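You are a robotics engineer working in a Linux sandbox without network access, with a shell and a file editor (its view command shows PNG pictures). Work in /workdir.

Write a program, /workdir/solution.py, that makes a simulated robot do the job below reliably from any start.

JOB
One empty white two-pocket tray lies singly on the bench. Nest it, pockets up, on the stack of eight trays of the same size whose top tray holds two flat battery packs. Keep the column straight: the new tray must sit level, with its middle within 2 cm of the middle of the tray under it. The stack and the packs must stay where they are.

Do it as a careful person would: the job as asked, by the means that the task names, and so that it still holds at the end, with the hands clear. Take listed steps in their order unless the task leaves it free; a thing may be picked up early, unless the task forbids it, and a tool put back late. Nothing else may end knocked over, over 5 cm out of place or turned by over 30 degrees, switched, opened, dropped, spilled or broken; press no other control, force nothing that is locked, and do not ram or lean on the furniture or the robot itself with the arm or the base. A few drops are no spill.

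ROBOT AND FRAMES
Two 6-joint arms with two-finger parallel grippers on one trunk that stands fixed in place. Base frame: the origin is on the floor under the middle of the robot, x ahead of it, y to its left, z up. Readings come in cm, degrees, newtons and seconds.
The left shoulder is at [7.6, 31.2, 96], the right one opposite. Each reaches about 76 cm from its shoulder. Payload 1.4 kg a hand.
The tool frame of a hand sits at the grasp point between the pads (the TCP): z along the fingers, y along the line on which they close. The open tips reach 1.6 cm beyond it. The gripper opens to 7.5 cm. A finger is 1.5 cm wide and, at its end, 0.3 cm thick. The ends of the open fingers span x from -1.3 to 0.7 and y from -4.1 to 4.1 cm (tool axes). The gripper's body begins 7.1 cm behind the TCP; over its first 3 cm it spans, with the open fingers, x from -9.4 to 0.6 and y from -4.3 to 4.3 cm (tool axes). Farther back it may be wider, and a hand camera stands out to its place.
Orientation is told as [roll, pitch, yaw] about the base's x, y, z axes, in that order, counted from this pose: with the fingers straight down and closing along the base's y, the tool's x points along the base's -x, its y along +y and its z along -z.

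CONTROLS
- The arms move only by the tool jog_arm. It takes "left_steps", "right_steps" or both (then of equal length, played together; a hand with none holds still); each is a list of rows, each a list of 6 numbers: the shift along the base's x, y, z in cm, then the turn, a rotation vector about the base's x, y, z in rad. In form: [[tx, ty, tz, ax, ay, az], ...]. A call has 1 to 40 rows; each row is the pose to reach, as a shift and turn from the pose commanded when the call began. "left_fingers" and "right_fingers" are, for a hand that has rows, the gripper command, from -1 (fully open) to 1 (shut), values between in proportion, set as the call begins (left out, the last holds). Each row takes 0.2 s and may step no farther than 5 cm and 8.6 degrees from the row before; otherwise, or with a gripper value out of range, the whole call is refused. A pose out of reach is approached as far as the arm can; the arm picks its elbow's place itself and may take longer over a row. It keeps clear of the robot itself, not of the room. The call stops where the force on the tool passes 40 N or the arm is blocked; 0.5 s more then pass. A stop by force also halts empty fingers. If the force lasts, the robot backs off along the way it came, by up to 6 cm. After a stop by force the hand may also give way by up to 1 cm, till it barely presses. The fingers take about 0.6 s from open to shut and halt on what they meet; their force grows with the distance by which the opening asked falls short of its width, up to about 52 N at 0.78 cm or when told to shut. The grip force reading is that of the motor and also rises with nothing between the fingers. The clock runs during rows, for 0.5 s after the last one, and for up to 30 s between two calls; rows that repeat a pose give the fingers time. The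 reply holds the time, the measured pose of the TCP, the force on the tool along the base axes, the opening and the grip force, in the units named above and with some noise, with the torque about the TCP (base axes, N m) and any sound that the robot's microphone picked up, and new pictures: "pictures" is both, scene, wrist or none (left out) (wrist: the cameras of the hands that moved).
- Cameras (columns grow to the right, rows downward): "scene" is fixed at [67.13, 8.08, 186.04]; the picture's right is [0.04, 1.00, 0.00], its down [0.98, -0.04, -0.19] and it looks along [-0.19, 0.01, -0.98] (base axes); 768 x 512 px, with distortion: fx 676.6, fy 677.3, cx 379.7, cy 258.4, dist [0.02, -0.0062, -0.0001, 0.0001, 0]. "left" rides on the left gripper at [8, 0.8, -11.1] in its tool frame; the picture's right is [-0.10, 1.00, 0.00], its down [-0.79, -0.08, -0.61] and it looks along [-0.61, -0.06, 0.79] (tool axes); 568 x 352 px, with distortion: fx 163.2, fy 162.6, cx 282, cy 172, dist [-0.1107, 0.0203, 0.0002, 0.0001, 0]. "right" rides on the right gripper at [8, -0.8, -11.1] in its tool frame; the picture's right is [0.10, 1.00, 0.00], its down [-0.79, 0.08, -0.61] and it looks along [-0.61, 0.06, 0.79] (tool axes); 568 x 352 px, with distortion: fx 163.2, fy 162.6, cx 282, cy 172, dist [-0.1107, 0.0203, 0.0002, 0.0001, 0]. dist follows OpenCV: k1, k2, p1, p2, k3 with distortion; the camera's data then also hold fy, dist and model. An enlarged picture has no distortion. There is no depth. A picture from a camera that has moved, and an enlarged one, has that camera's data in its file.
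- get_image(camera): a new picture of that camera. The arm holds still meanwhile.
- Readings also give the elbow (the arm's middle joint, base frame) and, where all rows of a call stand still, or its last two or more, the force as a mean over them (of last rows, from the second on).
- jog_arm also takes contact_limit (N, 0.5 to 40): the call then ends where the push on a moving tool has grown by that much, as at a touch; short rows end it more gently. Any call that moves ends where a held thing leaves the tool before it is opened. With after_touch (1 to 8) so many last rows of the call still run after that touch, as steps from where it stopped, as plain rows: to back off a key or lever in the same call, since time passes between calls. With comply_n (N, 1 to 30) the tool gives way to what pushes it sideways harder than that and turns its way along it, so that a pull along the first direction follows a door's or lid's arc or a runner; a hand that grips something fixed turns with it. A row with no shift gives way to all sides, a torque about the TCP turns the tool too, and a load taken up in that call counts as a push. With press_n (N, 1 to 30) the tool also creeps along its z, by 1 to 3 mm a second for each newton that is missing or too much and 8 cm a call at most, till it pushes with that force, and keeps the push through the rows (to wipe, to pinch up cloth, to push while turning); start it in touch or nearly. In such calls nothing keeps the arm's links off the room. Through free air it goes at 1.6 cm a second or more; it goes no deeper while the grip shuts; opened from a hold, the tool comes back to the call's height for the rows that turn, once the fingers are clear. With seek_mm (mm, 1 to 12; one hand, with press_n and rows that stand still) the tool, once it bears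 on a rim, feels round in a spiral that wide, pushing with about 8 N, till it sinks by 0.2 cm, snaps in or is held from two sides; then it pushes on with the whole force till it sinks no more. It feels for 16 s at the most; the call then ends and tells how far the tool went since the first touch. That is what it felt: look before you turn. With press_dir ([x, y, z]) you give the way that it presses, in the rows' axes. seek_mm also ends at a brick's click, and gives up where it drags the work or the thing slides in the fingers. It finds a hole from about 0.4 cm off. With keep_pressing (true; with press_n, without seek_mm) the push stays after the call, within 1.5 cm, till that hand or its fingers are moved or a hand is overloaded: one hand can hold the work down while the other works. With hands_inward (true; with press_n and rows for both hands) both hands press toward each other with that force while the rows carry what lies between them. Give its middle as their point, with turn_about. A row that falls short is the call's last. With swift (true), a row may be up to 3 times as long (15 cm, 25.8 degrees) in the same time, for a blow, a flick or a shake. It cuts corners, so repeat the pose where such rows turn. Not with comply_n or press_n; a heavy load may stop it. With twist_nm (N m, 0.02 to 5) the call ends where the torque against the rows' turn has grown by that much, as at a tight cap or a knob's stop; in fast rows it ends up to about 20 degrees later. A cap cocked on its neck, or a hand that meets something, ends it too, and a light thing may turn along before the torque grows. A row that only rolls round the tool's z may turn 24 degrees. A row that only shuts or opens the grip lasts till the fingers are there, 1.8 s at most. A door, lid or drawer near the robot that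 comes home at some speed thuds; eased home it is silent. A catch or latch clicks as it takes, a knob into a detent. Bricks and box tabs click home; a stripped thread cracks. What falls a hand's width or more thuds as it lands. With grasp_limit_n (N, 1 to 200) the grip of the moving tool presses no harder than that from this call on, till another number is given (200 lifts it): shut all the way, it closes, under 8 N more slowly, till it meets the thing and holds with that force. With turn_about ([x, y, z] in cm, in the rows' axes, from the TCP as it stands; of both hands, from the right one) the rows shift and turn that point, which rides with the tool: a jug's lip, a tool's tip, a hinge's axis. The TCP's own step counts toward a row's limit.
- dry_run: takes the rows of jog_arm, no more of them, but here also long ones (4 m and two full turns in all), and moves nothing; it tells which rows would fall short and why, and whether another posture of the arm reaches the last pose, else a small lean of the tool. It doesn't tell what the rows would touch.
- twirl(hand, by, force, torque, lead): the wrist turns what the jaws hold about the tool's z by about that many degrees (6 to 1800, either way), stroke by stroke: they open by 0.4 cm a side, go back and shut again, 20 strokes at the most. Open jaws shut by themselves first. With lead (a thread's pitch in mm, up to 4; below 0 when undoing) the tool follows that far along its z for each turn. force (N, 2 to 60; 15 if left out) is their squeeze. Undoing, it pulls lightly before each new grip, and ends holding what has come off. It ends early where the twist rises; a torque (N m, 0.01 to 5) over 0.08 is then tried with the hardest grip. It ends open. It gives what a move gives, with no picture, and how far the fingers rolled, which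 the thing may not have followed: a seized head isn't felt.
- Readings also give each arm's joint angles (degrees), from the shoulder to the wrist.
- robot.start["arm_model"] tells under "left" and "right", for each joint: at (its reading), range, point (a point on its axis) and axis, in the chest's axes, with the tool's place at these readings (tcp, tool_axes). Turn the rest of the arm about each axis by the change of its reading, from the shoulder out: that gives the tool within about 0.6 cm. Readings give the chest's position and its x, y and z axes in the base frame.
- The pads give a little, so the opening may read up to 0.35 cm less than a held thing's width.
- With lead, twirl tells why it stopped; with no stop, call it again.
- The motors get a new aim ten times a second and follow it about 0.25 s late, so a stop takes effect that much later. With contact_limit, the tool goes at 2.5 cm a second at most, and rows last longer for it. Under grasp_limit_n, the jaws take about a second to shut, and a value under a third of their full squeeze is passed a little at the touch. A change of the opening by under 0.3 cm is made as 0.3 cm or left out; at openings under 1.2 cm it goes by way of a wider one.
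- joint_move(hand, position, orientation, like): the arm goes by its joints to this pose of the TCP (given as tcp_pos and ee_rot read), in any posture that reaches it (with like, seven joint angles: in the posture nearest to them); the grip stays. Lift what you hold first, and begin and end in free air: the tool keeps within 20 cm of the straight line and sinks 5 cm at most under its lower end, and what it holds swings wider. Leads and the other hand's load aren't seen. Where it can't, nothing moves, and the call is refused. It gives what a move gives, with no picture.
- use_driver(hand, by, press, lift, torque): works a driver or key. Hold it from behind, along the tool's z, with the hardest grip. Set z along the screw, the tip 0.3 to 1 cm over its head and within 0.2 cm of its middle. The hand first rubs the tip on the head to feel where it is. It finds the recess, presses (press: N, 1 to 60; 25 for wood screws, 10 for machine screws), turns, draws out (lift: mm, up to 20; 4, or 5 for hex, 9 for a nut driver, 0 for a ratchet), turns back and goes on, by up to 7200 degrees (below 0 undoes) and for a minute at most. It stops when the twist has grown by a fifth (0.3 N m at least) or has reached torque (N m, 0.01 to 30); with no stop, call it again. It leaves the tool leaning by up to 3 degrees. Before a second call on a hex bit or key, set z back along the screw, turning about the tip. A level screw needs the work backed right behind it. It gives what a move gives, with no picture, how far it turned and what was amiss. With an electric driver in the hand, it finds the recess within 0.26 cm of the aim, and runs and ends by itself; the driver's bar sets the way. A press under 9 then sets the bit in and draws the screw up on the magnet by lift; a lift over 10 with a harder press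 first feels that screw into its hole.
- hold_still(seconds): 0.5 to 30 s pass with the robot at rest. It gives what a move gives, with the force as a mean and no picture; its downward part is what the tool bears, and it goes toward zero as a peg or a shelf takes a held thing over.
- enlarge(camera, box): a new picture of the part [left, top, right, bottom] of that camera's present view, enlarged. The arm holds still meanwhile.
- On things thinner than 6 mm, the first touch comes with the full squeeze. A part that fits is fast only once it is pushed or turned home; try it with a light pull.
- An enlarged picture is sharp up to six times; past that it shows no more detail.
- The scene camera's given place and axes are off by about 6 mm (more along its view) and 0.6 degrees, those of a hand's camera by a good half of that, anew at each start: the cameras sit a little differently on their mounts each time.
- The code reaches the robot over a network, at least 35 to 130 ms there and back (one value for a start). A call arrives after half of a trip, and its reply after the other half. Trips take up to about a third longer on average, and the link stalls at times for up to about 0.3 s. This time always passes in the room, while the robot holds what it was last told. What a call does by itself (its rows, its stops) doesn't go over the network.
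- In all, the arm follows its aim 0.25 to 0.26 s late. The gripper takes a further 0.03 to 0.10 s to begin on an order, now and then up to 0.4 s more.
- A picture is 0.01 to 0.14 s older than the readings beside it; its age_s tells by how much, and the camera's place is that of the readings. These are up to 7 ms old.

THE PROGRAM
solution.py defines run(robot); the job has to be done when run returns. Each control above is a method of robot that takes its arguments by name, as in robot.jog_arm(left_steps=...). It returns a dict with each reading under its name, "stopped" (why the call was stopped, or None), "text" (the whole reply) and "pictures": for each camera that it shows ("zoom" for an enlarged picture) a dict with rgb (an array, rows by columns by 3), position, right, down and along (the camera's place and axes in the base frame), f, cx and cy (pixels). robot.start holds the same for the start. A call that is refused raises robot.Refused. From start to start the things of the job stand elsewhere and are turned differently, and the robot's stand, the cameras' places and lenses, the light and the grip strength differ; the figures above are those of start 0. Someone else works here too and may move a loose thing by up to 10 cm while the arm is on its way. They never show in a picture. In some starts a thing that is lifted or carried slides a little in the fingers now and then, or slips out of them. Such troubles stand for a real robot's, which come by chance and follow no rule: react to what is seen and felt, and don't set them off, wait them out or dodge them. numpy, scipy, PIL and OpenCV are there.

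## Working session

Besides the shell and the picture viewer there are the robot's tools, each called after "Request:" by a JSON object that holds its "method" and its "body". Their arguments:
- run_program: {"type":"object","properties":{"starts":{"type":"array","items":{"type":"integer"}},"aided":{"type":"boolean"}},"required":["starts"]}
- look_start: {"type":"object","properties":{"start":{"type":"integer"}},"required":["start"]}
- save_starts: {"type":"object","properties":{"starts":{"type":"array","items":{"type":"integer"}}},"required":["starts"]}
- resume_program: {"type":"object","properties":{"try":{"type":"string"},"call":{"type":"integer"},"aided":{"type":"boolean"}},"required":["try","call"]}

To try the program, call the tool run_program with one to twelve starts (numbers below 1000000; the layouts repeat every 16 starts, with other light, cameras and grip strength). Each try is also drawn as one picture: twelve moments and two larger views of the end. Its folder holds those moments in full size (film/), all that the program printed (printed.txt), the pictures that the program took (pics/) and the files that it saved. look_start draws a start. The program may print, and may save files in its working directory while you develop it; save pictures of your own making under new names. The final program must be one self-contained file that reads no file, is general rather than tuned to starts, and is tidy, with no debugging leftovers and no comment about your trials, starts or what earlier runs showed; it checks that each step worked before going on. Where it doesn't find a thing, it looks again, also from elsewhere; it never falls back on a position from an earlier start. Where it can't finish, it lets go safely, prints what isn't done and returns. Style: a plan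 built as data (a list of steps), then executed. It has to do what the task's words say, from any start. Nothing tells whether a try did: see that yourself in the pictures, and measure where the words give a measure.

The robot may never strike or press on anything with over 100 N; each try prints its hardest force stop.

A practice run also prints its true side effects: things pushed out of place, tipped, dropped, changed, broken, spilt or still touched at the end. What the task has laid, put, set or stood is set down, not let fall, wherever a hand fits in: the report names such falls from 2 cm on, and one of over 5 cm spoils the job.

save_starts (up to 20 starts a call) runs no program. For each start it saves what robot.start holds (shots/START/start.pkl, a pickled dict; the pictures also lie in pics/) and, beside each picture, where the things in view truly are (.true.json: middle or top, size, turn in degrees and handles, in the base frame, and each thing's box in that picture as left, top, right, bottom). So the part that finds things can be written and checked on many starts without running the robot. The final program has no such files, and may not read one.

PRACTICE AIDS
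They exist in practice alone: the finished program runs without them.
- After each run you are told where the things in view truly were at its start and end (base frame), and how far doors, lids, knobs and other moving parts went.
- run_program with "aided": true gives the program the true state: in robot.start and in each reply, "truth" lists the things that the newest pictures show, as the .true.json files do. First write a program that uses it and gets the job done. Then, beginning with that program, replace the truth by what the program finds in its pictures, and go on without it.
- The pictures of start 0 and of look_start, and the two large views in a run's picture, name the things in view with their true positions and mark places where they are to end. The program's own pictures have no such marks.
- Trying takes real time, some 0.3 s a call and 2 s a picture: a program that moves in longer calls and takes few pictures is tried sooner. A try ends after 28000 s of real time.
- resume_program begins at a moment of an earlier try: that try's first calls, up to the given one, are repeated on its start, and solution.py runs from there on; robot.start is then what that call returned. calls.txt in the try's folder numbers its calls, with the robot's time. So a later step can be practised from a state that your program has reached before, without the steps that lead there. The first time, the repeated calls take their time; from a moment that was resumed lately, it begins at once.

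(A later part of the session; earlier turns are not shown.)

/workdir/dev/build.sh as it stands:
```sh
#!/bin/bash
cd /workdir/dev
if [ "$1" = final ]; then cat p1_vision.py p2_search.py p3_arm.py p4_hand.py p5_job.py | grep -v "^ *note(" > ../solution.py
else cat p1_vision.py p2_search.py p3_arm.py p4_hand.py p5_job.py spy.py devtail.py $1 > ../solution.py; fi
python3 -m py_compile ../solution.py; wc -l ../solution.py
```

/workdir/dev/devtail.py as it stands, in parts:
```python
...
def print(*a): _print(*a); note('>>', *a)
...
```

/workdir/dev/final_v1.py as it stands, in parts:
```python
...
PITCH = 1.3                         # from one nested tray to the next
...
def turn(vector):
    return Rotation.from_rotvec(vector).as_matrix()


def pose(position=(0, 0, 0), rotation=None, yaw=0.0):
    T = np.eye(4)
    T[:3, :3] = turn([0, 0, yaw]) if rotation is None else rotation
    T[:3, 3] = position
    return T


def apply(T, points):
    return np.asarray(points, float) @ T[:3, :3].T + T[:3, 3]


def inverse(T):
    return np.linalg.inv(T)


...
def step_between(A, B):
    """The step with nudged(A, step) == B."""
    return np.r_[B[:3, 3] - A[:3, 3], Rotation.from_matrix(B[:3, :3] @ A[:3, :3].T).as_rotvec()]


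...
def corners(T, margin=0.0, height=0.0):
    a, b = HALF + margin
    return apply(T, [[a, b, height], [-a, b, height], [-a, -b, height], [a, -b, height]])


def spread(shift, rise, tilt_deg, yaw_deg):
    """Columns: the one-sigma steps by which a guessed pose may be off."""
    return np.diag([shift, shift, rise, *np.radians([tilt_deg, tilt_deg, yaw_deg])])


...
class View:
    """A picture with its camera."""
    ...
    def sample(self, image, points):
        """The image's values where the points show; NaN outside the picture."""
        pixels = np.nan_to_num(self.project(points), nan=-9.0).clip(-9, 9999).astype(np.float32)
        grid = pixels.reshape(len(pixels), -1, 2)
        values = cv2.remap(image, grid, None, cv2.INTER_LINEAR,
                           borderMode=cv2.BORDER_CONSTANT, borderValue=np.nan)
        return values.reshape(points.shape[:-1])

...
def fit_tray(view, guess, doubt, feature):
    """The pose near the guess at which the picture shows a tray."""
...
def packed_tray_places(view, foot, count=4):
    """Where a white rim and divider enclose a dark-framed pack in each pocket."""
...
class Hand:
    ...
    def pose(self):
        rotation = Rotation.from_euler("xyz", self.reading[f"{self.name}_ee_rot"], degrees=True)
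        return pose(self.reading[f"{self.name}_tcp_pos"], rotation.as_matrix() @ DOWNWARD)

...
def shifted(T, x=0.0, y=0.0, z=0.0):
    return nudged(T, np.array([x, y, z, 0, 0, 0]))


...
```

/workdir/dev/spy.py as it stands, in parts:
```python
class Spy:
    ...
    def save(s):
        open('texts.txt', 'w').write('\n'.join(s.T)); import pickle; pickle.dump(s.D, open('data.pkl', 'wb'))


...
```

Request:
{"method": "run_program", "body": {"starts": [100,101,102,103,104,105,106,107]}}

```text
start 100: the program ran to its end; ended at 133 s after 114 calls; force stops 0; side effects: none; picture: runs/026_start100/film.png
truly, at the start (base frame, cm): side tray middle [48.4, 33.9, 76.8], turned -90.0 degrees; left tray middle [55.4, -18.7, 85.9], turned -92.0 degrees; plain battery pack middle [44.6, -17.1, 85.7], turned -92.0 degrees; laid tape strip middle [48.4, -22.5, 86.0], turned -92.0 degrees; lead of pack b one zero two middle [50.7, -24.8, 85.6], turned to -0.8 degrees (shut 0.0, open 90.0); battery tray middle [55.4, -18.7, 84.6], turned -92.0 degrees; battery tray middle [55.3, -18.7, 83.3], turned -92.0 degrees; battery tray middle [55.4, -18.7, 82.0], turned -92.0 degrees; battery tray middle [55.3, -18.7, 80.7], turned -92.0 degrees; battery tray middle [55.2, -18.7, 79.4], turned -91.0 degrees; battery tray middle [55.2, -18.7, 78.1], turned -92.0 degrees; battery tray middle [55.2, -18.7, 76.8], turned -92.0 degrees; plain battery pack middle [61.0, -19.3, 85.7], turned -92.0 degrees; laid tape strip middle [64.8, -24.6, 86.0], turned -92.0 degrees
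truly, at the end (base frame, cm): side tray middle [55.2, -18.7, 87.3], turned -92.0 degrees; left tray middle [55.4, -18.7, 85.9], turned -92.0 degrees; battery tray middle [55.4, -18.7, 84.6], turned -92.0 degrees; battery tray middle [55.3, -18.7, 83.3], turned -92.0 degrees; battery tray middle [55.4, -18.7, 82.0], turned -92.0 degrees; large tray middle [57.9, -48.1, 79.5], turned -88.0 degrees; battery tray middle [55.3, -18.7, 80.7], turned -92.0 degrees; large battery tray middle [57.8, -48.0, 78.1], turned -87.0 degrees; battery tray middle [55.2, -18.7, 79.4], turned -91.0 degrees
truly, parts that move: lead of pack b one zero two turns from 0 (shut) to 90 (open) degrees: -0.8 at the start, -0.8 to -0.8 on the way, -0.8 at the end; lead of pack b one zero one turns from 0 (shut) to 90 (open) degrees: -0.8 at the start, -0.8 to -0.8 on the way, -0.8 at the end
Could not reach for the tray: the tray is no longer where it was seen.
The tray is nested on the stack.

start 101: the program ran to its end; ended at 156 s after 120 calls; force stops 0; side effects: none; picture: runs/026_start101/film.png
truly, at the start (base frame, cm): side tray middle [44.7, 19.7, 76.8], turned -90.0 degrees; left tray middle [50.4, -18.7, 85.9], turned -92.0 degrees; plain battery pack middle [39.6, -17.1, 85.7], turned -92.0 degrees; laid tape strip middle [43.4, -22.5, 86.0], turned -92.0 degrees; lead of pack b one zero two middle [45.7, -24.8, 85.6], turned to -0.8 degrees (shut 0.0, open 90.0); battery tray middle [50.4, -18.7, 84.6], turned -92.0 degrees; battery tray middle [50.3, -18.7, 83.3], turned -92.0 degrees; battery tray middle [50.4, -18.7, 82.0], turned -92.0 degrees; battery tray middle [50.3, -18.7, 80.7], turned -92.0 degrees; battery tray middle [50.2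, -18.7, 79.4], turned -91.0 degrees; battery tray middle [50.2, -18.7, 78.1], turned -92.0 degrees; plain battery pack middle [56.0, -19.3, 85.7], turned -92.0 degrees; battery tray middle [50.2, -18.7, 76.8], turned -92.0 degrees; laid tape strip middle [59.8, -24.6, 86.0], turned -92.0 degrees; lead of pack b one zero one middle [62.0, -26.9, 85.6], turned to -0.8 degrees (shut 0.0, open 90.0)
truly, at the end (base frame, cm): side tray middle [50.2, -18.8, 87.3], turned -92.0 degrees; left tray middle [50.4, -18.7, 85.9], turned -92.0 degrees; laid tape strip middle [43.4, -22.5, 86.0], turned -92.0 degrees; plain battery pack middle [39.6, -17.1, 85.7], turned -92.0 degrees; battery tray middle [50.4, -18.7, 84.6], turned -92.0 degrees; battery tray middle [50.3, -18.7, 83.3], turned -92.0 degrees; large tray middle [52.9, -48.1, 79.5], turned -88.0 degrees; battery tray middle [50.4, -18.7, 82.0], turned -92.0 degrees; large battery tray middle [52.8, -48.0, 78.1], turned -87.0 degrees; battery tray middle [50.3, -18.7, 80.7], turned -92.0 degrees; large battery tray middle [52.7, -48.0, 76.8], turned -87.0 degrees; battery tray middle [50.2, -18.7, 79.4], turned -91.0 degrees; battery tray middle [50.2, -18.7, 78.1], turned -92.0 degrees; plain battery pack middle [56.0, -19.3, 85.7], turned -92.0 degrees; battery tray middle [50.2, -18.7, 76.8], turned -92.0 degrees; laid tape strip middle [59.8, -24.6, 86.0], turned -92.0 degrees
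truly, parts that move: lead of pack b one zero two turns from 0 (shut) to 90 (open) degrees: -0.8 at the start, -0.8 to -0.8 on the way, -0.8 at the end; lead of pack b one zero one turns from 0 (shut) to 90 (open) degrees: -0.8 at the start, -0.8 to -0.8 on the way, -0.8 at the end
Could not lift the tray: stopped in row 2 (right hand): the held thing left the tool; the commanded pose is now the measured one.
Could not lift the tray: the flange slid out of the grip.
The tray is nested on the stack.

start 102: the program ran to its end; ended at 118 s after 106 calls; force stops 0; side effects: none; picture: runs/026_start102/film.png
truly, at the start (base frame, cm): side tray middle [58.2, 24.6, 76.8], turned -90.0 degrees; left tray middle [50.4, -18.7, 85.9], turned -92.0 degrees; plain battery pack middle [39.6, -17.2, 85.7], turned -92.0 degrees; laid tape strip middle [43.4, -22.5, 86.0], turned -92.0 degrees; lead of pack b one zero two middle [45.7, -24.8, 85.6], turned to -0.8 degrees (shut 0.0, open 90.0); battery tray middle [50.4, -18.7, 84.6], turned -92.0 degrees; battery tray middle [50.3, -18.7, 83.3], turned -92.0 degrees; battery tray middle [50.4, -18.7, 82.0], turned -92.0 degrees; battery tray middle [50.3, -18.7, 80.7], turned -92.0 degrees; battery tray middle [50.2, -18.7, 79.4], turned -91.0 degrees; battery tray middle [50.1, -18.7, 78.1], turned -92.0 degrees; plain battery pack middle [56.0, -19.3, 85.7], turned -92.0 degrees; battery tray middle [50.2, -18.7, 76.8], turned -92.0 degrees; laid tape strip middle [59.8, -24.6, 86.0], turned -92.0 degrees; lead of pack b one zero one middle [62.0, -26.9, 85.6], turned to -0.8 degrees (shut 0.0, open 90.0)
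truly, at the end (base frame, cm): side tray middle [50.3, -18.9, 87.3], turned -92.0 degrees; left tray middle [50.4, -18.7, 85.9], turned -92.0 degrees; battery tray middle [50.4, -18.7, 84.6], turned -92.0 degrees; battery tray middle [50.3, -18.7, 83.3], turned -92.0 degrees; large tray middle [52.9, -48.1, 79.5], turned -88.0 degrees; battery tray middle [50.4, -18.7, 82.0], turned -92.0 degrees; large battery tray middle [52.8, -48.0, 78.1], turned -87.0 degrees; battery tray middle [50.3, -18.7, 80.7], turned -92.0 degrees; large battery tray middle [52.7, -48.0, 76.8], turned -88.0 degrees; battery tray middle [50.2, -18.7, 79.4], turned -91.0 degrees; battery tray middle [50.1, -18.7, 78.1], turned -92.0 degrees; plain battery pack middle [56.0, -19.3, 85.7], turned -92.0 degrees; battery tray middle [50.2, -18.7, 76.8], turned -92.0 degrees; laid tape strip middle [59.8, -24.6, 86.0], turned -92.0 degrees
truly, parts that move: lead of pack b one zero two turns from 0 (shut) to 90 (open) degrees: -0.8 at the start, -0.8 to -0.8 on the way, -0.8 at the end; lead of pack b one zero one turns from 0 (shut) to 90 (open) degrees: -0.8 at the start, -0.8 to -0.8 on the way, -0.8 at the end
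The tray is nested on the stack.

start 103: the program ran to its end; ended at 145 s after 127 calls; force stops 0; side effects: none; picture: runs/026_start103/film.png
truly, at the start (base frame, cm): side tray middle [55.1, 18.2, 76.8], turned -90.0 degrees; left tray middle [55.4, -18.7, 85.9], turned -92.0 degrees; plain battery pack middle [44.6, -17.2, 85.7], turned -92.0 degrees; laid tape strip middle [48.4, -22.5, 86.0], turned -92.0 degrees; lead of pack b one zero two middle [50.7, -24.8, 85.6], turned to -0.8 degrees (shut 0.0, open 90.0); battery tray middle [55.4, -18.7, 84.6], turned -92.0 degrees; battery tray middle [55.3, -18.7, 83.3], turned -92.0 degrees; battery tray middle [55.4, -18.7, 82.0], turned -92.0 degrees; battery tray middle [55.3, -18.7, 80.7], turned -92.0 degrees; battery tray middle [55.2, -18.7, 79.4], turned -91.0 degrees; battery tray middle [55.1, -18.7, 78.1], turned -92.0 degrees; battery tray middle [55.2, -18.7, 76.8], turned -92.0 degrees; plain battery pack middle [61.0, -19.3, 85.7], turned -92.0 degrees; laid tape strip middle [64.8, -24.6, 86.0], turned -92.0 degrees; lead of pack b one zero one middle [67.0, -26.9, 85.6], turned to -0.8 degrees (shut 0.0, open 90.0)
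truly, at the end (base frame, cm): side tray middle [55.2, -18.7, 87.3], turned -92.0 degrees; left tray middle [55.4, -18.7, 85.9], turned -92.0 degrees; battery tray middle [55.4, -18.7, 84.6], turned -92.0 degrees; battery tray middle [55.3, -18.7, 83.3], turned -92.0 degrees; battery tray middle [55.4, -18.7, 82.0], turned -92.0 degrees; large tray middle [57.9, -48.1, 79.5], turned -88.0 degrees; battery tray middle [55.3, -18.7, 80.7], turned -92.0 degrees; large battery tray middle [57.8, -48.0, 78.1], turned -87.0 degrees; battery tray middle [55.2, -18.7, 79.4], turned -91.0 degrees
truly, parts that move: lead of pack b one zero two turns from 0 (shut) to 90 (open) degrees: -0.8 at the start, -0.8 to -0.8 on the way, -0.8 at the end; lead of pack b one zero one turns from 0 (shut) to 90 (open) degrees: -0.8 at the start, -0.8 to -0.8 on the way, -0.8 at the end
The tray is nested on the stack.

start 104: the program ran to its end; ended at 342 s after 375 calls; force stops 0; side effects: none; picture: runs/026_start104/film.png
truly, at the start (base frame, cm): side tray middle [63.4, 19.3, 76.8], turned -90.0 degrees; left tray middle [60.4, -18.7, 85.9], turned -92.0 degrees; plain battery pack middle [49.6, -17.1, 85.7], turned -92.0 degrees; laid tape strip middle [53.4, -22.5, 86.0], turned -92.0 degrees; lead of pack b one zero two middle [55.7, -24.8, 85.6], turned to -0.8 degrees (shut 0.0, open 90.0); battery tray middle [60.4, -18.7, 84.6], turned -92.0 degrees; battery tray middle [60.3, -18.7, 83.3], turned -92.0 degrees; battery tray middle [60.4, -18.7, 82.0], turned -92.0 degrees; battery tray middle [60.3, -18.7, 80.7], turned -92.0 degrees; battery tray middle [60.2, -18.7, 79.4], turned -91.0 degrees; battery tray middle [60.2, -18.7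, 78.1], turned -92.0 degrees; battery tray middle [60.2, -18.7, 76.8], turned -92.0 degrees; plain battery pack middle [66.0, -19.3, 85.7], turned -92.0 degrees; laid tape strip middle [69.8, -24.6, 86.0], turned -92.0 degrees
truly, at the end (base frame, cm): side tray middle [61.2, -18.8, 87.3], turned -92.0 degrees; left tray middle [61.2, -18.7, 85.9], turned -92.0 degrees
truly, parts that move: lead of pack b one zero two turns from 0 (shut) to 90 (open) degrees: -0.8 at the start, -1.1 to -0.8 on the way, -1.1 at the end; lead of pack b one zero one turns from 0 (shut) to 90 (open) degrees: -0.8 at the start, -1.2 to -0.8 on the way, -1.2 at the end
Could not reach for the tray: the tray is no longer where it was seen.
Could not lower it into the stack: the tray would not sink into the one below.
Could not lower it into the stack: the tray would not sink into the one below.
The tray is nested on the stack.

start 105: the program ran to its end; ended at 74 s after 58 calls; force stops 0; side effects: none; picture: runs/026_start105/film.png
truly, at the start (base frame, cm): side tray middle [53.5, 15.6, 76.8], turned -90.0 degrees; left tray middle [60.4, -23.7, 85.9], turned -92.0 degrees; plain battery pack middle [49.6, -22.2, 85.7], turned -92.0 degrees; laid tape strip middle [53.4, -27.5, 86.0], turned -92.0 degrees; lead of pack b one zero two middle [55.7, -29.8, 85.6], turned to -0.8 degrees (shut 0.0, open 90.0); battery tray middle [60.4, -23.7, 84.6], turned -92.0 degrees; battery tray middle [60.3, -23.7, 83.3], turned -92.0 degrees; battery tray middle [60.4, -23.7, 82.0], turned -92.0 degrees; battery tray middle [60.3, -23.7, 80.7], turned -92.0 degrees; battery tray middle [60.2, -23.7, 79.4], turned -91.0 degrees; battery tray middle [60.1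, -23.7, 78.1], turned -92.0 degrees; battery tray middle [60.2, -23.7, 76.8], turned -92.0 degrees; plain battery pack middle [66.0, -24.3, 85.7], turned -92.0 degrees
truly, at the end (base frame, cm): side tray middle [60.5, -23.8, 87.3], turned -92.0 degrees; left tray middle [60.4, -23.7, 85.9], turned -92.0 degrees; plain battery pack middle [49.6, -22.2, 85.7], turned -92.0 degrees; laid tape strip middle [53.4, -27.5, 86.0], turned -92.0 degrees; battery tray middle [60.4, -23.7, 84.6], turned -92.0 degrees
truly, parts that move: lead of pack b one zero two turns from 0 (shut) to 90 (open) degrees: -0.8 at the start, -0.9 to -0.8 on the way, -0.9 at the end; lead of pack b one zero one turns from 0 (shut) to 90 (open) degrees: -0.8 at the start, -0.9 to -0.8 on the way, -0.9 at the end
The tray is nested on the stack.

start 106: the program ran to its end; ended at 77 s after 72 calls; force stops 0; side effects: none; picture: runs/026_start106/film.png
truly, at the start (base frame, cm): side tray middle [50.6, 17.8, 76.8], turned -90.0 degrees; left tray middle [55.4, -18.7, 85.9], turned -92.0 degrees; plain battery pack middle [44.6, -17.2, 85.7], turned -92.0 degrees; laid tape strip middle [48.4, -22.5, 86.0], turned -92.0 degrees; lead of pack b one zero two middle [50.7, -24.8, 85.6], turned to -0.8 degrees (shut 0.0, open 90.0); battery tray middle [55.4, -18.7, 84.6], turned -92.0 degrees; battery tray middle [55.3, -18.7, 83.3], turned -92.0 degrees; battery tray middle [55.4, -18.7, 82.0], turned -92.0 degrees; battery tray middle [55.3, -18.7, 80.7], turned -92.0 degrees; battery tray middle [55.2, -18.7, 79.4], turned -91.0 degrees; battery tray middle [55.1, -18.7, 78.1], turned -92.0 degrees; battery tray middle [55.2, -18.7, 76.8], turned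 -92.0 degrees; plain battery pack middle [61.0, -19.3, 85.7], turned -92.0 degrees; laid tape strip middle [64.8, -24.6, 86.0], turned -92.0 degrees; lead of pack b one zero one middle [67.0, -26.9, 85.6], turned to -0.8 degrees (shut 0.0, open 90.0)
truly, at the end (base frame, cm): side tray middle [55.2, -18.7, 87.3], turned -92.0 degrees; left tray middle [55.4, -18.7, 85.9], turned -92.0 degrees; laid tape strip middle [48.4, -22.5, 86.0], turned -92.0 degrees; plain battery pack middle [44.6, -17.2, 85.7], turned -92.0 degrees; lead of pack b one zero two middle [50.7, -24.8, 85.6], turned to -0.8 degrees (shut 0.0, open 90.0); battery tray middle [55.4, -18.7, 84.6], turned -92.0 degrees; battery tray middle [55.3, -18.7, 83.3], turned -92.0 degrees; battery tray middle [55.4, -18.7, 82.0], turned -92.0 degrees; large tray middle [57.9, -48.1, 79.5], turned -88.0 degrees; battery tray middle [55.3, -18.7, 80.7], turned -92.0 degrees; large battery tray middle [57.8, -48.0, 78.1], turned -87.0 degrees
truly, parts that move: lead of pack b one zero two turns from 0 (shut) to 90 (open) degrees: -0.8 at the start, -0.8 to -0.8 on the way, -0.8 at the end; lead of pack b one zero one turns from 0 (shut) to 90 (open) degrees: -0.8 at the start, -0.8 to -0.8 on the way, -0.8 at the end
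The tray is nested on the stack.

start 107: the program ran to its end; ended at 146 s after 124 calls; force stops 0; side effects: none; picture: runs/026_start107/film.png
truly, at the start (base frame, cm): side tray middle [57.9, 20.5, 76.8], turned -90.0 degrees; left tray middle [65.4, -18.7, 85.9], turned -92.0 degrees; plain battery pack middle [54.6, -17.2, 85.7], turned -92.0 degrees; laid tape strip middle [58.4, -22.5, 86.0], turned -92.0 degrees; lead of pack b one zero two middle [60.7, -24.8, 85.6], turned to -0.8 degrees (shut 0.0, open 90.0); battery tray middle [65.4, -18.7, 84.6], turned -92.0 degrees; battery tray middle [65.3, -18.7, 83.3], turned -92.0 degrees; battery tray middle [65.4, -18.7, 82.0], turned -92.0 degrees; battery tray middle [65.3, -18.7, 80.7], turned -92.0 degrees; battery tray middle [65.2, -18.7, 79.4], turned -91.0 degrees; battery tray middle [65.1, -18.7, 78.1], turned -92.0 degrees; battery tray middle [65.2, -18.7, 76.8], turned -92.0 degrees; plain battery pack middle [71.0, -19.3, 85.7], turned -92.0 degrees
truly, at the end (base frame, cm): side tray middle [65.4, -18.7, 87.3], turned -92.0 degrees; left tray middle [65.4, -18.7, 85.9], turned -92.0 degrees
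truly, parts that move: lead of pack b one zero two turns from 0 (shut) to 90 (open) degrees: -0.8 at the start, -0.8 to -0.8 on the way, -0.8 at the end; lead of pack b one zero one turns from 0 (shut) to 90 (open) degrees: -0.8 at the start, -0.8 to -0.8 on the way, -0.8 at the end
Could not reach for the tray: the tray is no longer where it was seen.
The tray is nested on the stack.
```

View /workdir/runs/026_start104/film.png

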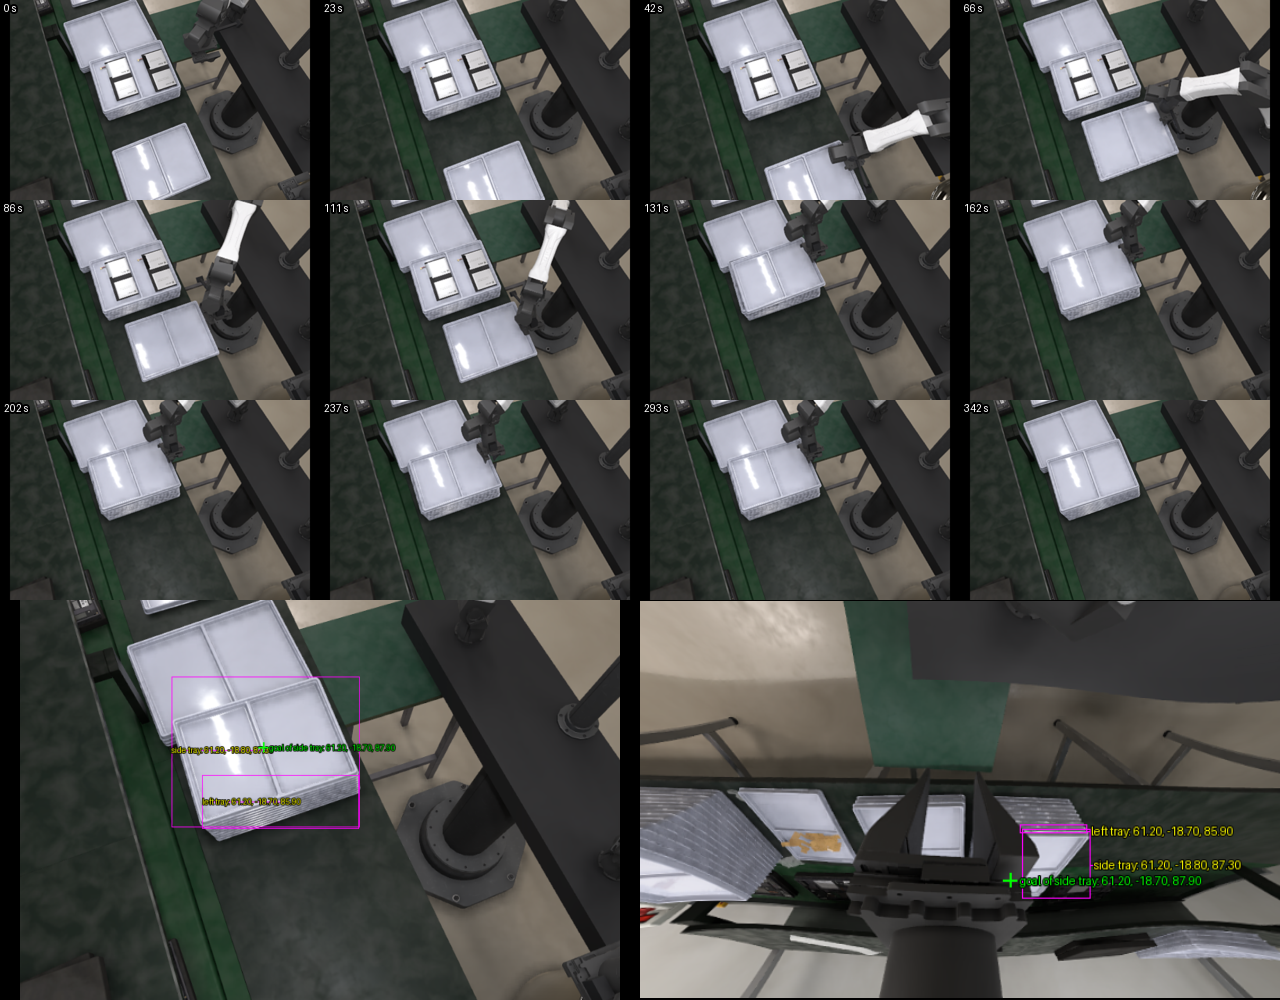

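```bash
cd /workdir && ls runs/026_start104 && cat runs/026_start104/printed.txt && sed -n 100,175p runs/026_start104/calls.txt | cut -c1-200; for s in 100 101 102 103 105 106 107; do grep -c Warn runs/026_start$s/printed.txt; done
```

```text
calls.txt
film
film.png
pics
printed.txt
solution.py
Could not reach for the tray: the tray is no longer where it was seen.
Could not lower it into the stack: the tray would not sink into the one below.
Could not lower it into the stack: the tray would not sink into the one below.
The tray is nested on the stack.
100 129.5 s jog_arm
101 129.6 s enlarge
102 130.8 s jog_arm
103 131.6 s jog_arm
104 132.3 s jog_arm
105 133.3 s jog_arm
106 133.5 s enlarge
107 134.6 s jog_arm
108 135.3 s jog_arm
109 136.1 s jog_arm
110 136.9 s jog_arm
111 136.9 s enlarge
112 137.9 s jog_arm
113 138.7 s jog_arm
114 139.4 s jog_arm
115 140.2 s jog_arm
116 140.3 s enlarge
117 141.7 s jog_arm
118 142.8 s jog_arm
119 142.9 s enlarge
120 144.1 s jog_arm
121 144.1 s enlarge
122 145.4 s jog_arm
123 145.4 s enlarge
124 146.6 s jog_arm
125 146.7 s enlarge
126 148.1 s jog_arm
127 148.2 s enlarge
128 149.6 s jog_arm
129 149.6 s enlarge
130 150.9 s jog_arm
131 150.9 s enlarge
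132 152.2 s jog_arm
133 152.9 s jog_arm
134 153.7 s jog_arm
135 154.5 s jog_arm
136 155.2 s jog_arm
137 155.3 s enlarge
138 156.3 s jog_arm
139 157.1 s jog_arm
140 157.8 s jog_arm
141 158.6 s jog_arm
142 158.7 s enlarge
143 160.1 s jog_arm
144 161.0 s jog_arm
145 161.1 s enlarge
146 162.4 s jog_arm
147 162.4 s enlarge
148 163.7 s jog_arm
149 163.7 s enlarge
150 164.7 s jog_arm
151 164.8 s enlarge
152 165.8 s jog_arm
153 165.8 s enlarge
154 166.8 s jog_arm
155 166.9 s enlarge
156 167.9 s jog_arm
157 168.1 s enlarge
158 169.1 s jog_arm
159 169.9 s jog_arm
160 170.6 s jog_arm
161 171.4 s jog_arm
162 172.2 s jog_arm
163 172.2 s enlarge
164 173.2 s jog_arm
165 174.0 s jog_arm
166 174.8 s jog_arm
167 175.5 s jog_arm
168 175.6 s enlarge
169 176.6 s jog_arm
170 177.4 s jog_arm
171 178.2 s jog_arm
172 178.9 s jog_arm
173 179.0 s enlarge
174 180.0 s jog_arm
175 180.8 s jog_arm
0
0
0
0
0
0
0
```

```bash
cd /workdir && cat > dev/refit.py <<'E'
import sys,json,glob,os,warnings
sys.path.insert(0,'/workdir/dev')
from final_v1 import *
from PIL import Image
d=sys.argv[1]; first=int(sys.argv[2])
def load(f):
    j=json.load(open(f[:-4]+'.json')); 
    j['rgb']=np.array(Image.open(f).convert('RGB')); return View(j)
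def fs(step): return ' '.join(f'{v:6.2f}' for v in np.r_[step[:3], np.degrees(step[3:])])
fs_=sorted(glob.glob(d+'/pics/*_zoom.png'))
ov=load(sorted(glob.glob(d+'/pics/*_scene.png'))[1])
pl=packed_tray_places(ov,85.1)[0]
st=fit_tray(load(fs_[1]),fit_tray(load(fs_[0]),pl,spread(1.5,1,.7,2),Section).pose,spread(.3,.5,.6,.6),Section)
print('stack',st.found.sum(),fs(step_between(np.eye(4),st.pose)))
seat=st.pose@pose([0,0,PITCH]); T=shifted(seat,z=3)
for f in fs_:
    n=int(os.path.basename(f).split('_')[0])
    if n<first: continue
    fit=fit_tray(load(f),T,spread(.6,.6,1.2,1.2),Section)
    if fit.found.sum()>20: T=fit.pose
    print(n,fit.found.sum(),fs(step_between(np.eye(4),inverse(seat)@fit.pose)), corners(inverse(seat)@fit.pose)[:,2].round(2))
E
cat runs/026_start104/pics/101_zoom.json 2>/dev/null || ls runs/026_start104/pics | sed -n 50,70p; python3 dev/refit.py runs/026_start104 98; ./dev/build.sh
```

```text
120_zoom.png
126_zoom.json
126_zoom.png
131_zoom.json
131_zoom.png
137_zoom.json
137_zoom.png
140_zoom.json
140_zoom.png
142_zoom.json
142_zoom.png
145_zoom.json
145_zoom.png
147_zoom.json
147_zoom.png
149_zoom.json
149_zoom.png
151_zoom.json
151_zoom.png
153_zoom.json
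153_zoom.png
stack 46  60.27 -19.21  84.51   0.37  -0.05  -1.91
115 16  -0.34   1.43   2.39  -0.68  -0.15   0.04 [2.28 2.19 2.49 2.58]
120 41  -1.29   1.08   1.43   2.72   4.80   0.97 [ 0.63  3.46  2.24 -0.59]
126 33   0.91  -0.81   1.27   3.03  -1.06  -1.44 [2.25 1.64 0.29 0.89]
131 40  -0.18   0.11   0.79   0.01   0.25   0.23 [0.72 0.86 0.86 0.71]
137 40   0.16   0.09   1.14   0.10  -0.32  -0.07 [1.25 1.06 1.02 1.21]
140 40  -0.14   0.06   0.36  -0.01  -0.00  -0.18 [0.36 0.36 0.36 0.36]
142 40  -0.14   0.08   0.28  -0.01   0.29  -0.06 [0.19 0.36 0.37 0.2 ]
145 40   0.02  -0.13   0.29  -0.02   0.24   0.11 [0.22 0.36 0.37 0.22]
147 40   0.14  -0.18   0.32  -0.01   0.08  -0.11 [0.3  0.34 0.35 0.3 ]
149 40   0.14  -0.18   0.37  -0.01  -0.10  -0.13 [0.4  0.34 0.34 0.4 ]
151 40   0.13  -0.10   0.50  -0.02  -0.60  -0.20 [0.68 0.32 0.33 0.69]
153 40   0.05   0.14   0.50  -0.03  -0.59   0.04 [0.67 0.32 0.33 0.68]
160 40   0.18   0.38   1.32   0.38  -0.53   0.33 [1.56 1.25 1.08 1.4 ]
165 40  -0.07  -0.06   0.84   0.03   0.21  -0.07 [0.78 0.91 0.89 0.77]
168 40  -0.15  -0.14   0.32  -0.00   0.08  -0.14 [0.3  0.34 0.35 0.3 ]
171 40  -0.09  -0.14   0.26  -0.00   0.34  -0.25 [0.16 0.36 0.36 0.16]
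173 40   0.04  -0.10   0.26  -0.01   0.33  -0.23 [0.16 0.36 0.36 0.17]
175 40   0.07  -0.04   0.29  -0.01   0.21  -0.03 [0.23 0.35 0.36 0.23]
177 40   0.07  -0.03   0.30  -0.02   0.18  -0.03 [0.24 0.34 0.35 0.25]
179 40   0.07  -0.03   0.44  -0.03  -0.39  -0.02 [0.55 0.31 0.33 0.56]
181 40   0.06   0.07   0.45  -0.03  -0.43   0.07 [0.57 0.32 0.33 0.59]
188 40  -0.40   0.15   0.54  -0.22   0.71  -0.01 [0.28 0.7  0.79 0.37]
193 40  -0.24   0.29   1.21  -0.04   0.01   0.35 [1.19 1.2  1.22 1.21]
198 40  -0.04   0.29   1.28   0.09  -0.39   0.14 [1.42 1.19 1.15 1.38]
204 40  -0.18   0.13   0.79  -0.04   0.13   0.13 [0.74 0.82 0.84 0.76]
207 40  -0.08   0.13   0.48  -0.01  -0.51   0.04 [0.63 0.33 0.33 0.64]
209 40  -0.18   0.11   0.41  -0.02  -0.22   0.05 [0.47 0.34 0.35 0.48]
211 40  -0.07  -0.17   0.22  -0.00   0.57  -0.09 [0.05 0.39 0.39 0.05]
213 40   0.10  -0.13   0.21  -0.01   0.60  -0.11 [0.03 0.39 0.39 0.04]
215 40   0.12  -0.15   0.27  -0.00   0.32  -0.21 [0.17 0.36 0.37 0.17]
218 40   0.13  -0.12   0.40  -0.02  -0.24  -0.25 [0.46 0.32 0.33 0.47]
220 40   0.12  -0.08   0.45  -0.03  -0.44  -0.20 [0.58 0.31 0.33 0.59]
226 40   0.09   0.32   1.00   0.12  -0.11   0.46 [1.06 0.99 0.94 1.  ]
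231 40   0.15  -0.19   0.93   0.11   0.05  -0.09 [0.94 0.97 0.92 0.89]
235 40   0.11  -0.26   0.40  -0.04  -0.08  -0.15 [0.41 0.36 0.38 0.43]
237 40   0.12  -0.27   0.37  -0.02  -0.17  -0.21 [0.42 0.32 0.33 0.43]
239 40   0.10  -0.17   0.37  -0.03  -0.15  -0.24 [0.41 0.32 0.33 0.43]
241 40   0.01   0.07   0.41  -0.03  -0.28   0.04 [0.49 0.32 0.34 0.51]
243 40   0.01   0.07   0.41  -0.03  -0.27   0.04 [0.49 0.32 0.34 0.5 ]
245 40  -0.03   0.06   0.38  -0.03  -0.19   0.04 [0.43 0.32 0.33 0.44]
247 40  -0.04   0.06   0.37  -0.03  -0.16   0.04 [0.41 0.32 0.33 0.43]
262 25  -0.23   0.14   0.24  -0.02   0.67   0.10 [0.04 0.44 0.45 0.05]
263 46  -0.23   0.12   0.22   0.03   0.64   0.13 [0.04 0.42 0.41 0.03]
264 46  -0.24   0.12   0.22   0.03   0.64   0.13 [0.04 0.42 0.41 0.03]
265 46  -0.23   0.12   0.22   0.03   0.65   0.13 [0.04 0.42 0.41 0.02]
294 41   0.68   0.13   3.37   0.15  -1.75   0.04 [3.92 2.88 2.81 3.85]
298 40   0.04   0.04   3.03  -0.14   0.08   0.09 [2.98 3.03 3.09 3.04]
304 39   0.01   0.11   0.87   0.08  -0.05   0.20 [0.9  0.87 0.84 0.87]
307 39   0.05   0.13   0.39  -0.01  -0.26   0.31 [0.46 0.31 0.32 0.47]
309 40   0.08   0.09   0.42  -0.03  -0.38   0.14 [0.53 0.3  0.31 0.54]
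311 39   0.07   0.09   0.51  -0.03  -0.73   0.12 [0.72 0.29 0.3  0.74]
313 40  -0.01  -0.04   0.44  -0.01  -0.41  -0.25 [0.56 0.32 0.33 0.57]
315 40  -0.35  -0.15   0.26   0.01   0.38  -0.20 [0.15 0.37 0.37 0.15]
317 40  -0.30  -0.09   0.21  -0.01   0.59  -0.03 [0.03 0.38 0.39 0.04]
319 39  -0.01  -0.04   0.26  -0.03   0.30  -0.06 [0.17 0.34 0.36 0.18]
326 40  -0.03  -0.10   0.89  -0.03   0.25  -0.23 [0.81 0.96 0.97 0.82]
331 39   0.04  -0.10   1.18  -0.17  -0.24   0.04 [1.22 1.07 1.15 1.3 ]
334 40  -0.12  -0.21   0.40  -0.18   0.04  -0.32 [0.35 0.37 0.46 0.43]
336 40  -0.12  -0.10   0.33  -0.02   0.03  -0.12 [0.32 0.33 0.34 0.33]
338 39  -0.01   0.00   0.24  -0.01   0.39   0.11 [0.12 0.35 0.36 0.12]
340 40   0.15   0.07   0.32   0.00   0.07   0.04 [0.3  0.34 0.34 0.3 ]
342 40   0.14   0.08   0.33  -0.01   0.03   0.03 [0.32 0.34 0.34 0.33]
344 40   0.14   0.07   0.51  -0.03  -0.68   0.03 [0.7  0.3  0.31 0.72]
346 39   0.09   0.09   0.55  -0.02  -0.85   0.16 [0.8  0.29 0.3  0.81]
353 39  -0.20  -0.06   0.84   0.11  -0.01  -0.44 [0.87 0.86 0.81 0.82]
358 40  -0.15   0.05   1.07   0.10  -0.02  -0.06 [1.09 1.08 1.04 1.05]
361 40  -0.34   0.04   0.30  -0.00   0.21   0.01 [0.24 0.36 0.37 0.24]
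363 40  -0.33   0.03   0.29  -0.00   0.25   0.01 [0.21 0.36 0.36 0.21]
365 39  -0.09   0.07   0.22  -0.01   0.40  -0.00 [0.1  0.34 0.35 0.11]
367 40   0.10  -0.05   0.23  -0.00   0.46  -0.20 [0.1  0.37 0.37 0.1 ]
369 40   0.12  -0.04   0.28   0.00   0.28  -0.20 [0.19 0.36 0.36 0.19]
372 40   0.15   0.02   0.36  -0.02  -0.04   0.09 [0.36 0.34 0.35 0.37]
374 40   0.14   0.02   0.51  -0.02  -0.65   0.08 [0.7  0.32 0.33 0.71]
380 41   0.31  -0.13   1.18  -0.01  -0.43   0.16 [1.3  1.05 1.06 1.31]
383 40   0.29  -0.15   0.39  -0.02  -0.12   0.04 [0.42 0.35 0.36 0.43]
385 40   0.25  -0.17   0.48  -0.02  -0.56  -0.09 [0.65 0.31 0.32 0.65]
387 40   0.02  -0.04   0.42  -0.02  -0.26  -0.51 [0.49 0.34 0.35 0.5 ]
389 40  -0.16   0.19   0.41  -0.01  -0.25   0.33 [0.48 0.33 0.33 0.48]
391 40  -0.22   0.22   0.39  -0.01  -0.13   0.45 [0.43 0.35 0.35 0.43]
393 40  -0.06   0.23   0.38  -0.01  -0.12   0.42 [0.42 0.34 0.35 0.42]
395 40   0.02  -0.12   0.24  -0.01   0.47  -0.32 [0.1  0.38 0.38 0.1 ]
409 46   0.85  -0.05   0.08  -0.24  -0.10  -0.28 [ 0.05 -0.01  0.1   0.16]
410 46   0.84  -0.05   0.06  -0.22  -0.10  -0.29 [ 0.04 -0.02  0.08  0.13]
411 46   0.84  -0.04   0.06  -0.21  -0.10  -0.28 [ 0.04 -0.02  0.07  0.14]
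412 46   0.84  -0.04   0.06  -0.21  -0.09  -0.28 [ 0.04 -0.02  0.08  0.13]
979 ../solution.py
```

Request:
{"method": "run_program", "body": {"starts": [104], "aided": true}}

```text
start 104: the program ran to its end; ended at 167 s after 138 calls; force stops 0; side effects: none; picture: runs/027_start104/film.png
truly, at the start (base frame, cm): side tray middle [63.4, 19.3, 76.8], turned -90.0 degrees; left tray middle [60.4, -18.7, 85.9], turned -92.0 degrees; plain battery pack middle [49.6, -17.1, 85.7], turned -92.0 degrees; laid tape strip middle [53.4, -22.5, 86.0], turned -92.0 degrees; lead of pack b one zero two middle [55.7, -24.8, 85.6], turned to -0.8 degrees (shut 0.0, open 90.0); battery tray middle [60.4, -18.7, 84.6], turned -92.0 degrees; battery tray middle [60.3, -18.7, 83.3], turned -92.0 degrees; battery tray middle [60.4, -18.7, 82.0], turned -92.0 degrees; battery tray middle [60.3, -18.7, 80.7], turned -92.0 degrees; battery tray middle [60.2, -18.7, 79.4], turned -91.0 degrees; battery tray middle [60.2, -18.7, 78.1], turned -92.0 degrees; battery tray middle [60.2, -18.7, 76.8], turned -92.0 degrees; plain battery pack middle [66.0, -19.3, 85.7], turned -92.0 degrees; laid tape strip middle [69.8, -24.6, 86.0], turned -92.0 degrees
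truly, at the end (base frame, cm): side tray middle [60.2, -18.7, 87.3], turned -92.0 degrees; left tray middle [60.4, -18.7, 85.9], turned -92.0 degrees
truly, parts that move: lead of pack b one zero two turns from 0 (shut) to 90 (open) degrees: -0.8 at the start, -0.8 to -0.8 on the way, -0.8 at the end; lead of pack b one zero one turns from 0 (shut) to 90 (open) degrees: -0.8 at the start, -0.8 to -0.8 on the way, -0.8 at the end
Could not lift the tray: stopped in row 1 (right hand): the held thing left the tool; the commanded pose is now the measured one.
The tray is nested on the stack.
```

```bash
cd /workdir && ls runs/026_start104/pics | grep -E "scene.png" ; cat > dev/crop.py <<'E'
import sys,json,glob,os
sys.path.insert(0,'/workdir/dev')
from final_v1 import *
from PIL import Image, ImageDraw
d=sys.argv[1]
def load(f):
    j=json.load(open(f[:-4]+'.json')); j['rgb']=np.array(Image.open(f).convert('RGB')); return View(j)
st=pose([60.27,-19.21,84.51],turn(np.radians([.37,-.05,-1.91])))
out=[]
for n in sys.argv[2:]:
    v=load(glob.glob(f'{d}/pics/{int(n):03d}_*.png')[0])
    x,z=np.meshgrid(np.arange(-20,20,.03),np.arange(6,-10,-.1))
    im=np.nan_to_num(v.sample(v.grey,apply(st,np.stack([x,np.full_like(x,12.75),z],-1)))).clip(0,255).astype(np.uint8)
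    im=Image.fromarray(im).convert('RGB'); dr=ImageDraw.Draw(im); dr.text((5,5),n,fill='yellow')
    for xx in (-17,17): dr.line([((xx+20)/.03,0),((xx+20)/.03,160)],fill='red')
    out.append(np.array(im))
Image.fromarray(np.vstack(out)).save('/workdir/pics/side104.png')
E
python3 dev/crop.py runs/026_start104 5 115 120 126 131 263 395 410
```

```text
000_scene.png
002_scene.png
021_scene.png
073_scene.png
261_scene.png
408_scene.png
```

View /workdir/pics/side104.png

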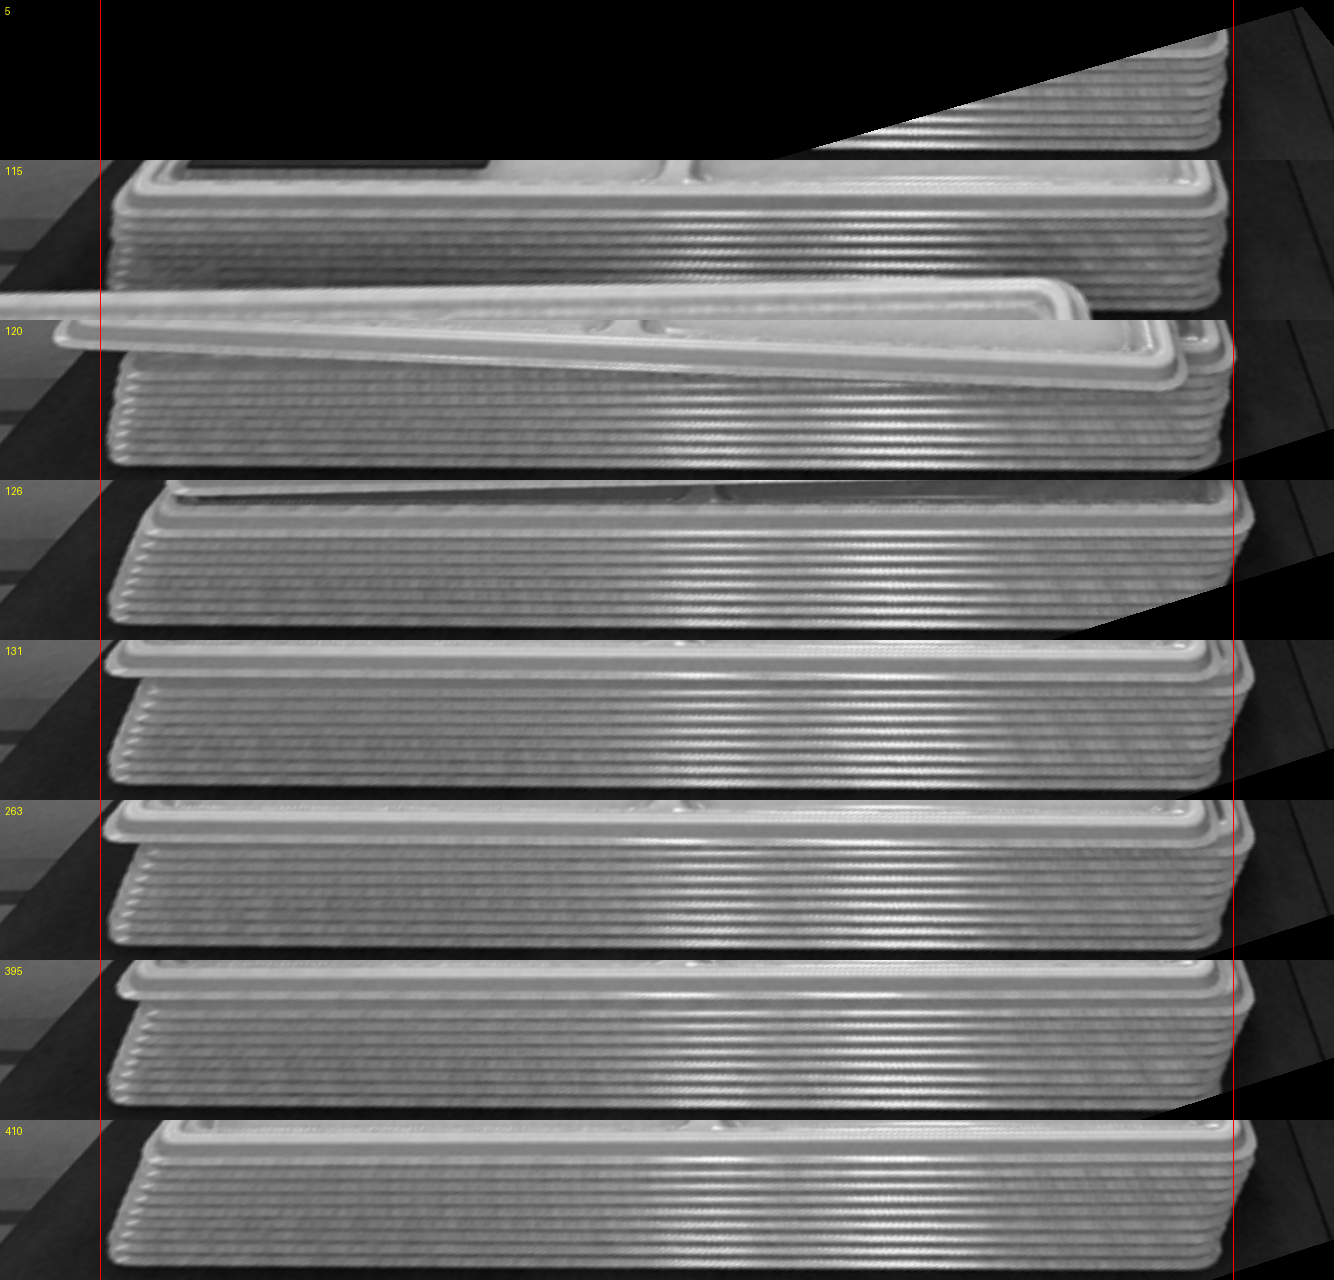

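```bash
cd /workdir && ls runs/026_start104/pics | grep png | sed -n 20,32p | tr '\n' ' '; sed -n 80,101p runs/026_start104/calls.txt | tr '\n' ';'; cat > /tmp/r2.py <<'E'
import sys,json,glob,os
sys.path.insert(0,'/workdir/dev')
from final_v1 import *
from PIL import Image
d='/workdir/runs/026_start104'
def load(f):
    j=json.load(open(f[:-4]+'.json')); j['rgb']=np.array(Image.open(f).convert('RGB')); return View(j)
def fs(step): return ' '.join(f'{v:6.2f}' for v in np.r_[step[:3], np.degrees(step[3:])])
seat=pose([60.27,-19.21,84.51],turn(np.radians([.37,-.05,-1.91])))@pose([0,0,1.3])
v=load(d+'/pics/115_zoom.png')
for x in (-4,-6):
  for y in (29.5,30.5):
    g=seat@pose([x,y,3])
    for sp in (spread(1,.7,2,2),spread(1.5,1.2,4,4)):
        f=fit_tray(v,g,sp,Section); print(f.found.sum(),f.sides,fs(step_between(np.eye(4),inverse(seat)@f.pose)))
a,b=Image.open(d+'/pics/115_zoom.png'),Image.open(d+'/pics/120_zoom.png')
im=Image.new('RGB',(a.width+b.width,max(a.height,b.height))); im.paste(a,(0,0)); im.paste(b,(a.width,0)); im.save('/workdir/pics/two104.png')
E
echo; python3 /tmp/r2.py; grep -v "^stack" runs/027_start104/notes.txt | tail -22 | cut -c1-170
```

```text
076_zoom.png 080_right.png 084_right.png 108_right.png 115_zoom.png 120_zoom.png 126_zoom.png 131_zoom.png 137_zoom.png 140_zoom.png 142_zoom.png 145_zoom.png 147_zoom.png 80 103.0 s jog_arm;81 104.6 s jog_arm;82 105.4 s jog_arm;83 106.2 s jog_arm;84 106.9 s jog_arm;85 109.3 s jog_arm;86 110.8 s jog_arm;87 111.6 s jog_arm;88 112.4 s jog_arm;89 113.2 s jog_arm;90 115.9 s jog_arm;91 115.9 s get_image;92 117.6 s jog_arm;93 118.6 s jog_arm;94 119.4 s jog_arm;95 121.5 s jog_arm;96 122.3 s jog_arm;97 122.4 s enlarge;98 124.0 s jog_arm;99 128.7 s jog_arm;100 129.5 s jog_arm;101 129.6 s enlarge;
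42 5  -5.04  29.89   3.20   0.52  -2.44  -0.18
42 5  -5.04  29.89   3.20   0.53  -2.46  -0.17
42 5  -5.04  29.89   3.20   0.52  -2.45  -0.18
42 5  -5.04  29.89   3.20   0.53  -2.47  -0.17
42 5  -5.04  29.89   3.20   0.52  -2.44  -0.18
42 5  -5.04  29.89   3.20   0.53  -2.46  -0.17
42 5  -5.04  29.89   3.20   0.52  -2.44  -0.18
42 5  -5.04  29.89   3.20   0.53  -2.46  -0.17
pinch 0.4 1.15 23.6 off 0.33 0.37 0.39 0.68 -0.35 0.01 lead -0.09 -0.57 -1.09 -1.14 0.62 -0.25
sight 1.0 2 1.27 0.12 0.14 -0.00 -0.80 -0.03
TEXT 75 stopped in row 1 (right hand): the held thing left the tool; the commanded pose is now the measured one []
>> Could not lift the tray: stopped in row 1 (right hand): the held thing left the tool; the commanded pose is now the measured one.
bench 1.0 5 55.68 9.88 75.38 0.15 -0.16 -2.98 [0. 0.]
truth [55.8, 10.3, 76.8] -3 [76.0, 77.7]
sight 1.0 3 1.02 1.87 0.39 0.78 -1.36 3.70
sight 1.0 3 0.15 -0.18 0.06 0.07 0.01 -0.26
pinch 0.9 0.85 37.1 off 0.00 0.11 0.73 0.33 -0.04 -0.07 lead 0.11 -0.24 -0.36 -0.36 0.18 -0.30
pinch 0.6 1.15 22.3 off 0.06 0.13 0.43 0.43 -0.04 -0.17 lead 0.05 -0.26 -0.66 -0.46 0.18 -0.20
pinch 0.4 1.17 22.3 off 0.15 0.39 0.38 0.84 -0.37 -0.08 lead -0.04 -0.52 -1.14 -0.87 0.51 -0.29
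sight 0.89 2 0.82 -0.15 0.15 0.03 -0.52 -0.20
  m 42 0 chg 0.79 0.07 0.20 0.87 -1.56 -0.33 | rel -4.63 30.20 3.52 1.21 -2.03 -0.36 | [56.7, 11.5, 91.0] -2 [89.2, 92.8] 1.15
  m 40 0 chg -0.19 0.20 -0.43 0.92 2.19 0.25 | rel -0.50 0.08 2.17 0.64 3.17 0.25 | [59.9, -18.7, 89.3] -2 [87.2, 91.3] 0.85
  m 40 0 chg -0.05 -0.40 -0.10 -0.01 0.29 -0.47 | rel -0.09 -0.41 0.94 0.03 0.31 -0.44 | [60.3, -19.1, 88.2] -2 [87.2, 89.2] 0.85
  m 40 0 chg -0.03 0.04 -0.00 -0.14 0.06 0.05 | rel -0.01 0.02 1.04 -0.27 -0.08 0.06 | [60.4, -18.7, 88.3] -2 [87.4, 89.2] 0.85
lead 0.82 0.39 0.40 1.20 -2.06 0.55
down
  m 40 0 chg 0.01 0.24 0.02 0.11 -0.18 0.26 | rel -0.18 0.03 0.08 -0.09 0.10 0.02 | [60.2, -18.7, 87.4] -2 [86.4, 88.3] 0.85
at stack 1.0 5 -0.18 0.05 0.04 0.24 -0.09 0.02 [0. 0.]
truth [60.2, -18.7, 87.3] -2 [86.4, 88.2]
>> The tray is nested on the stack.
```

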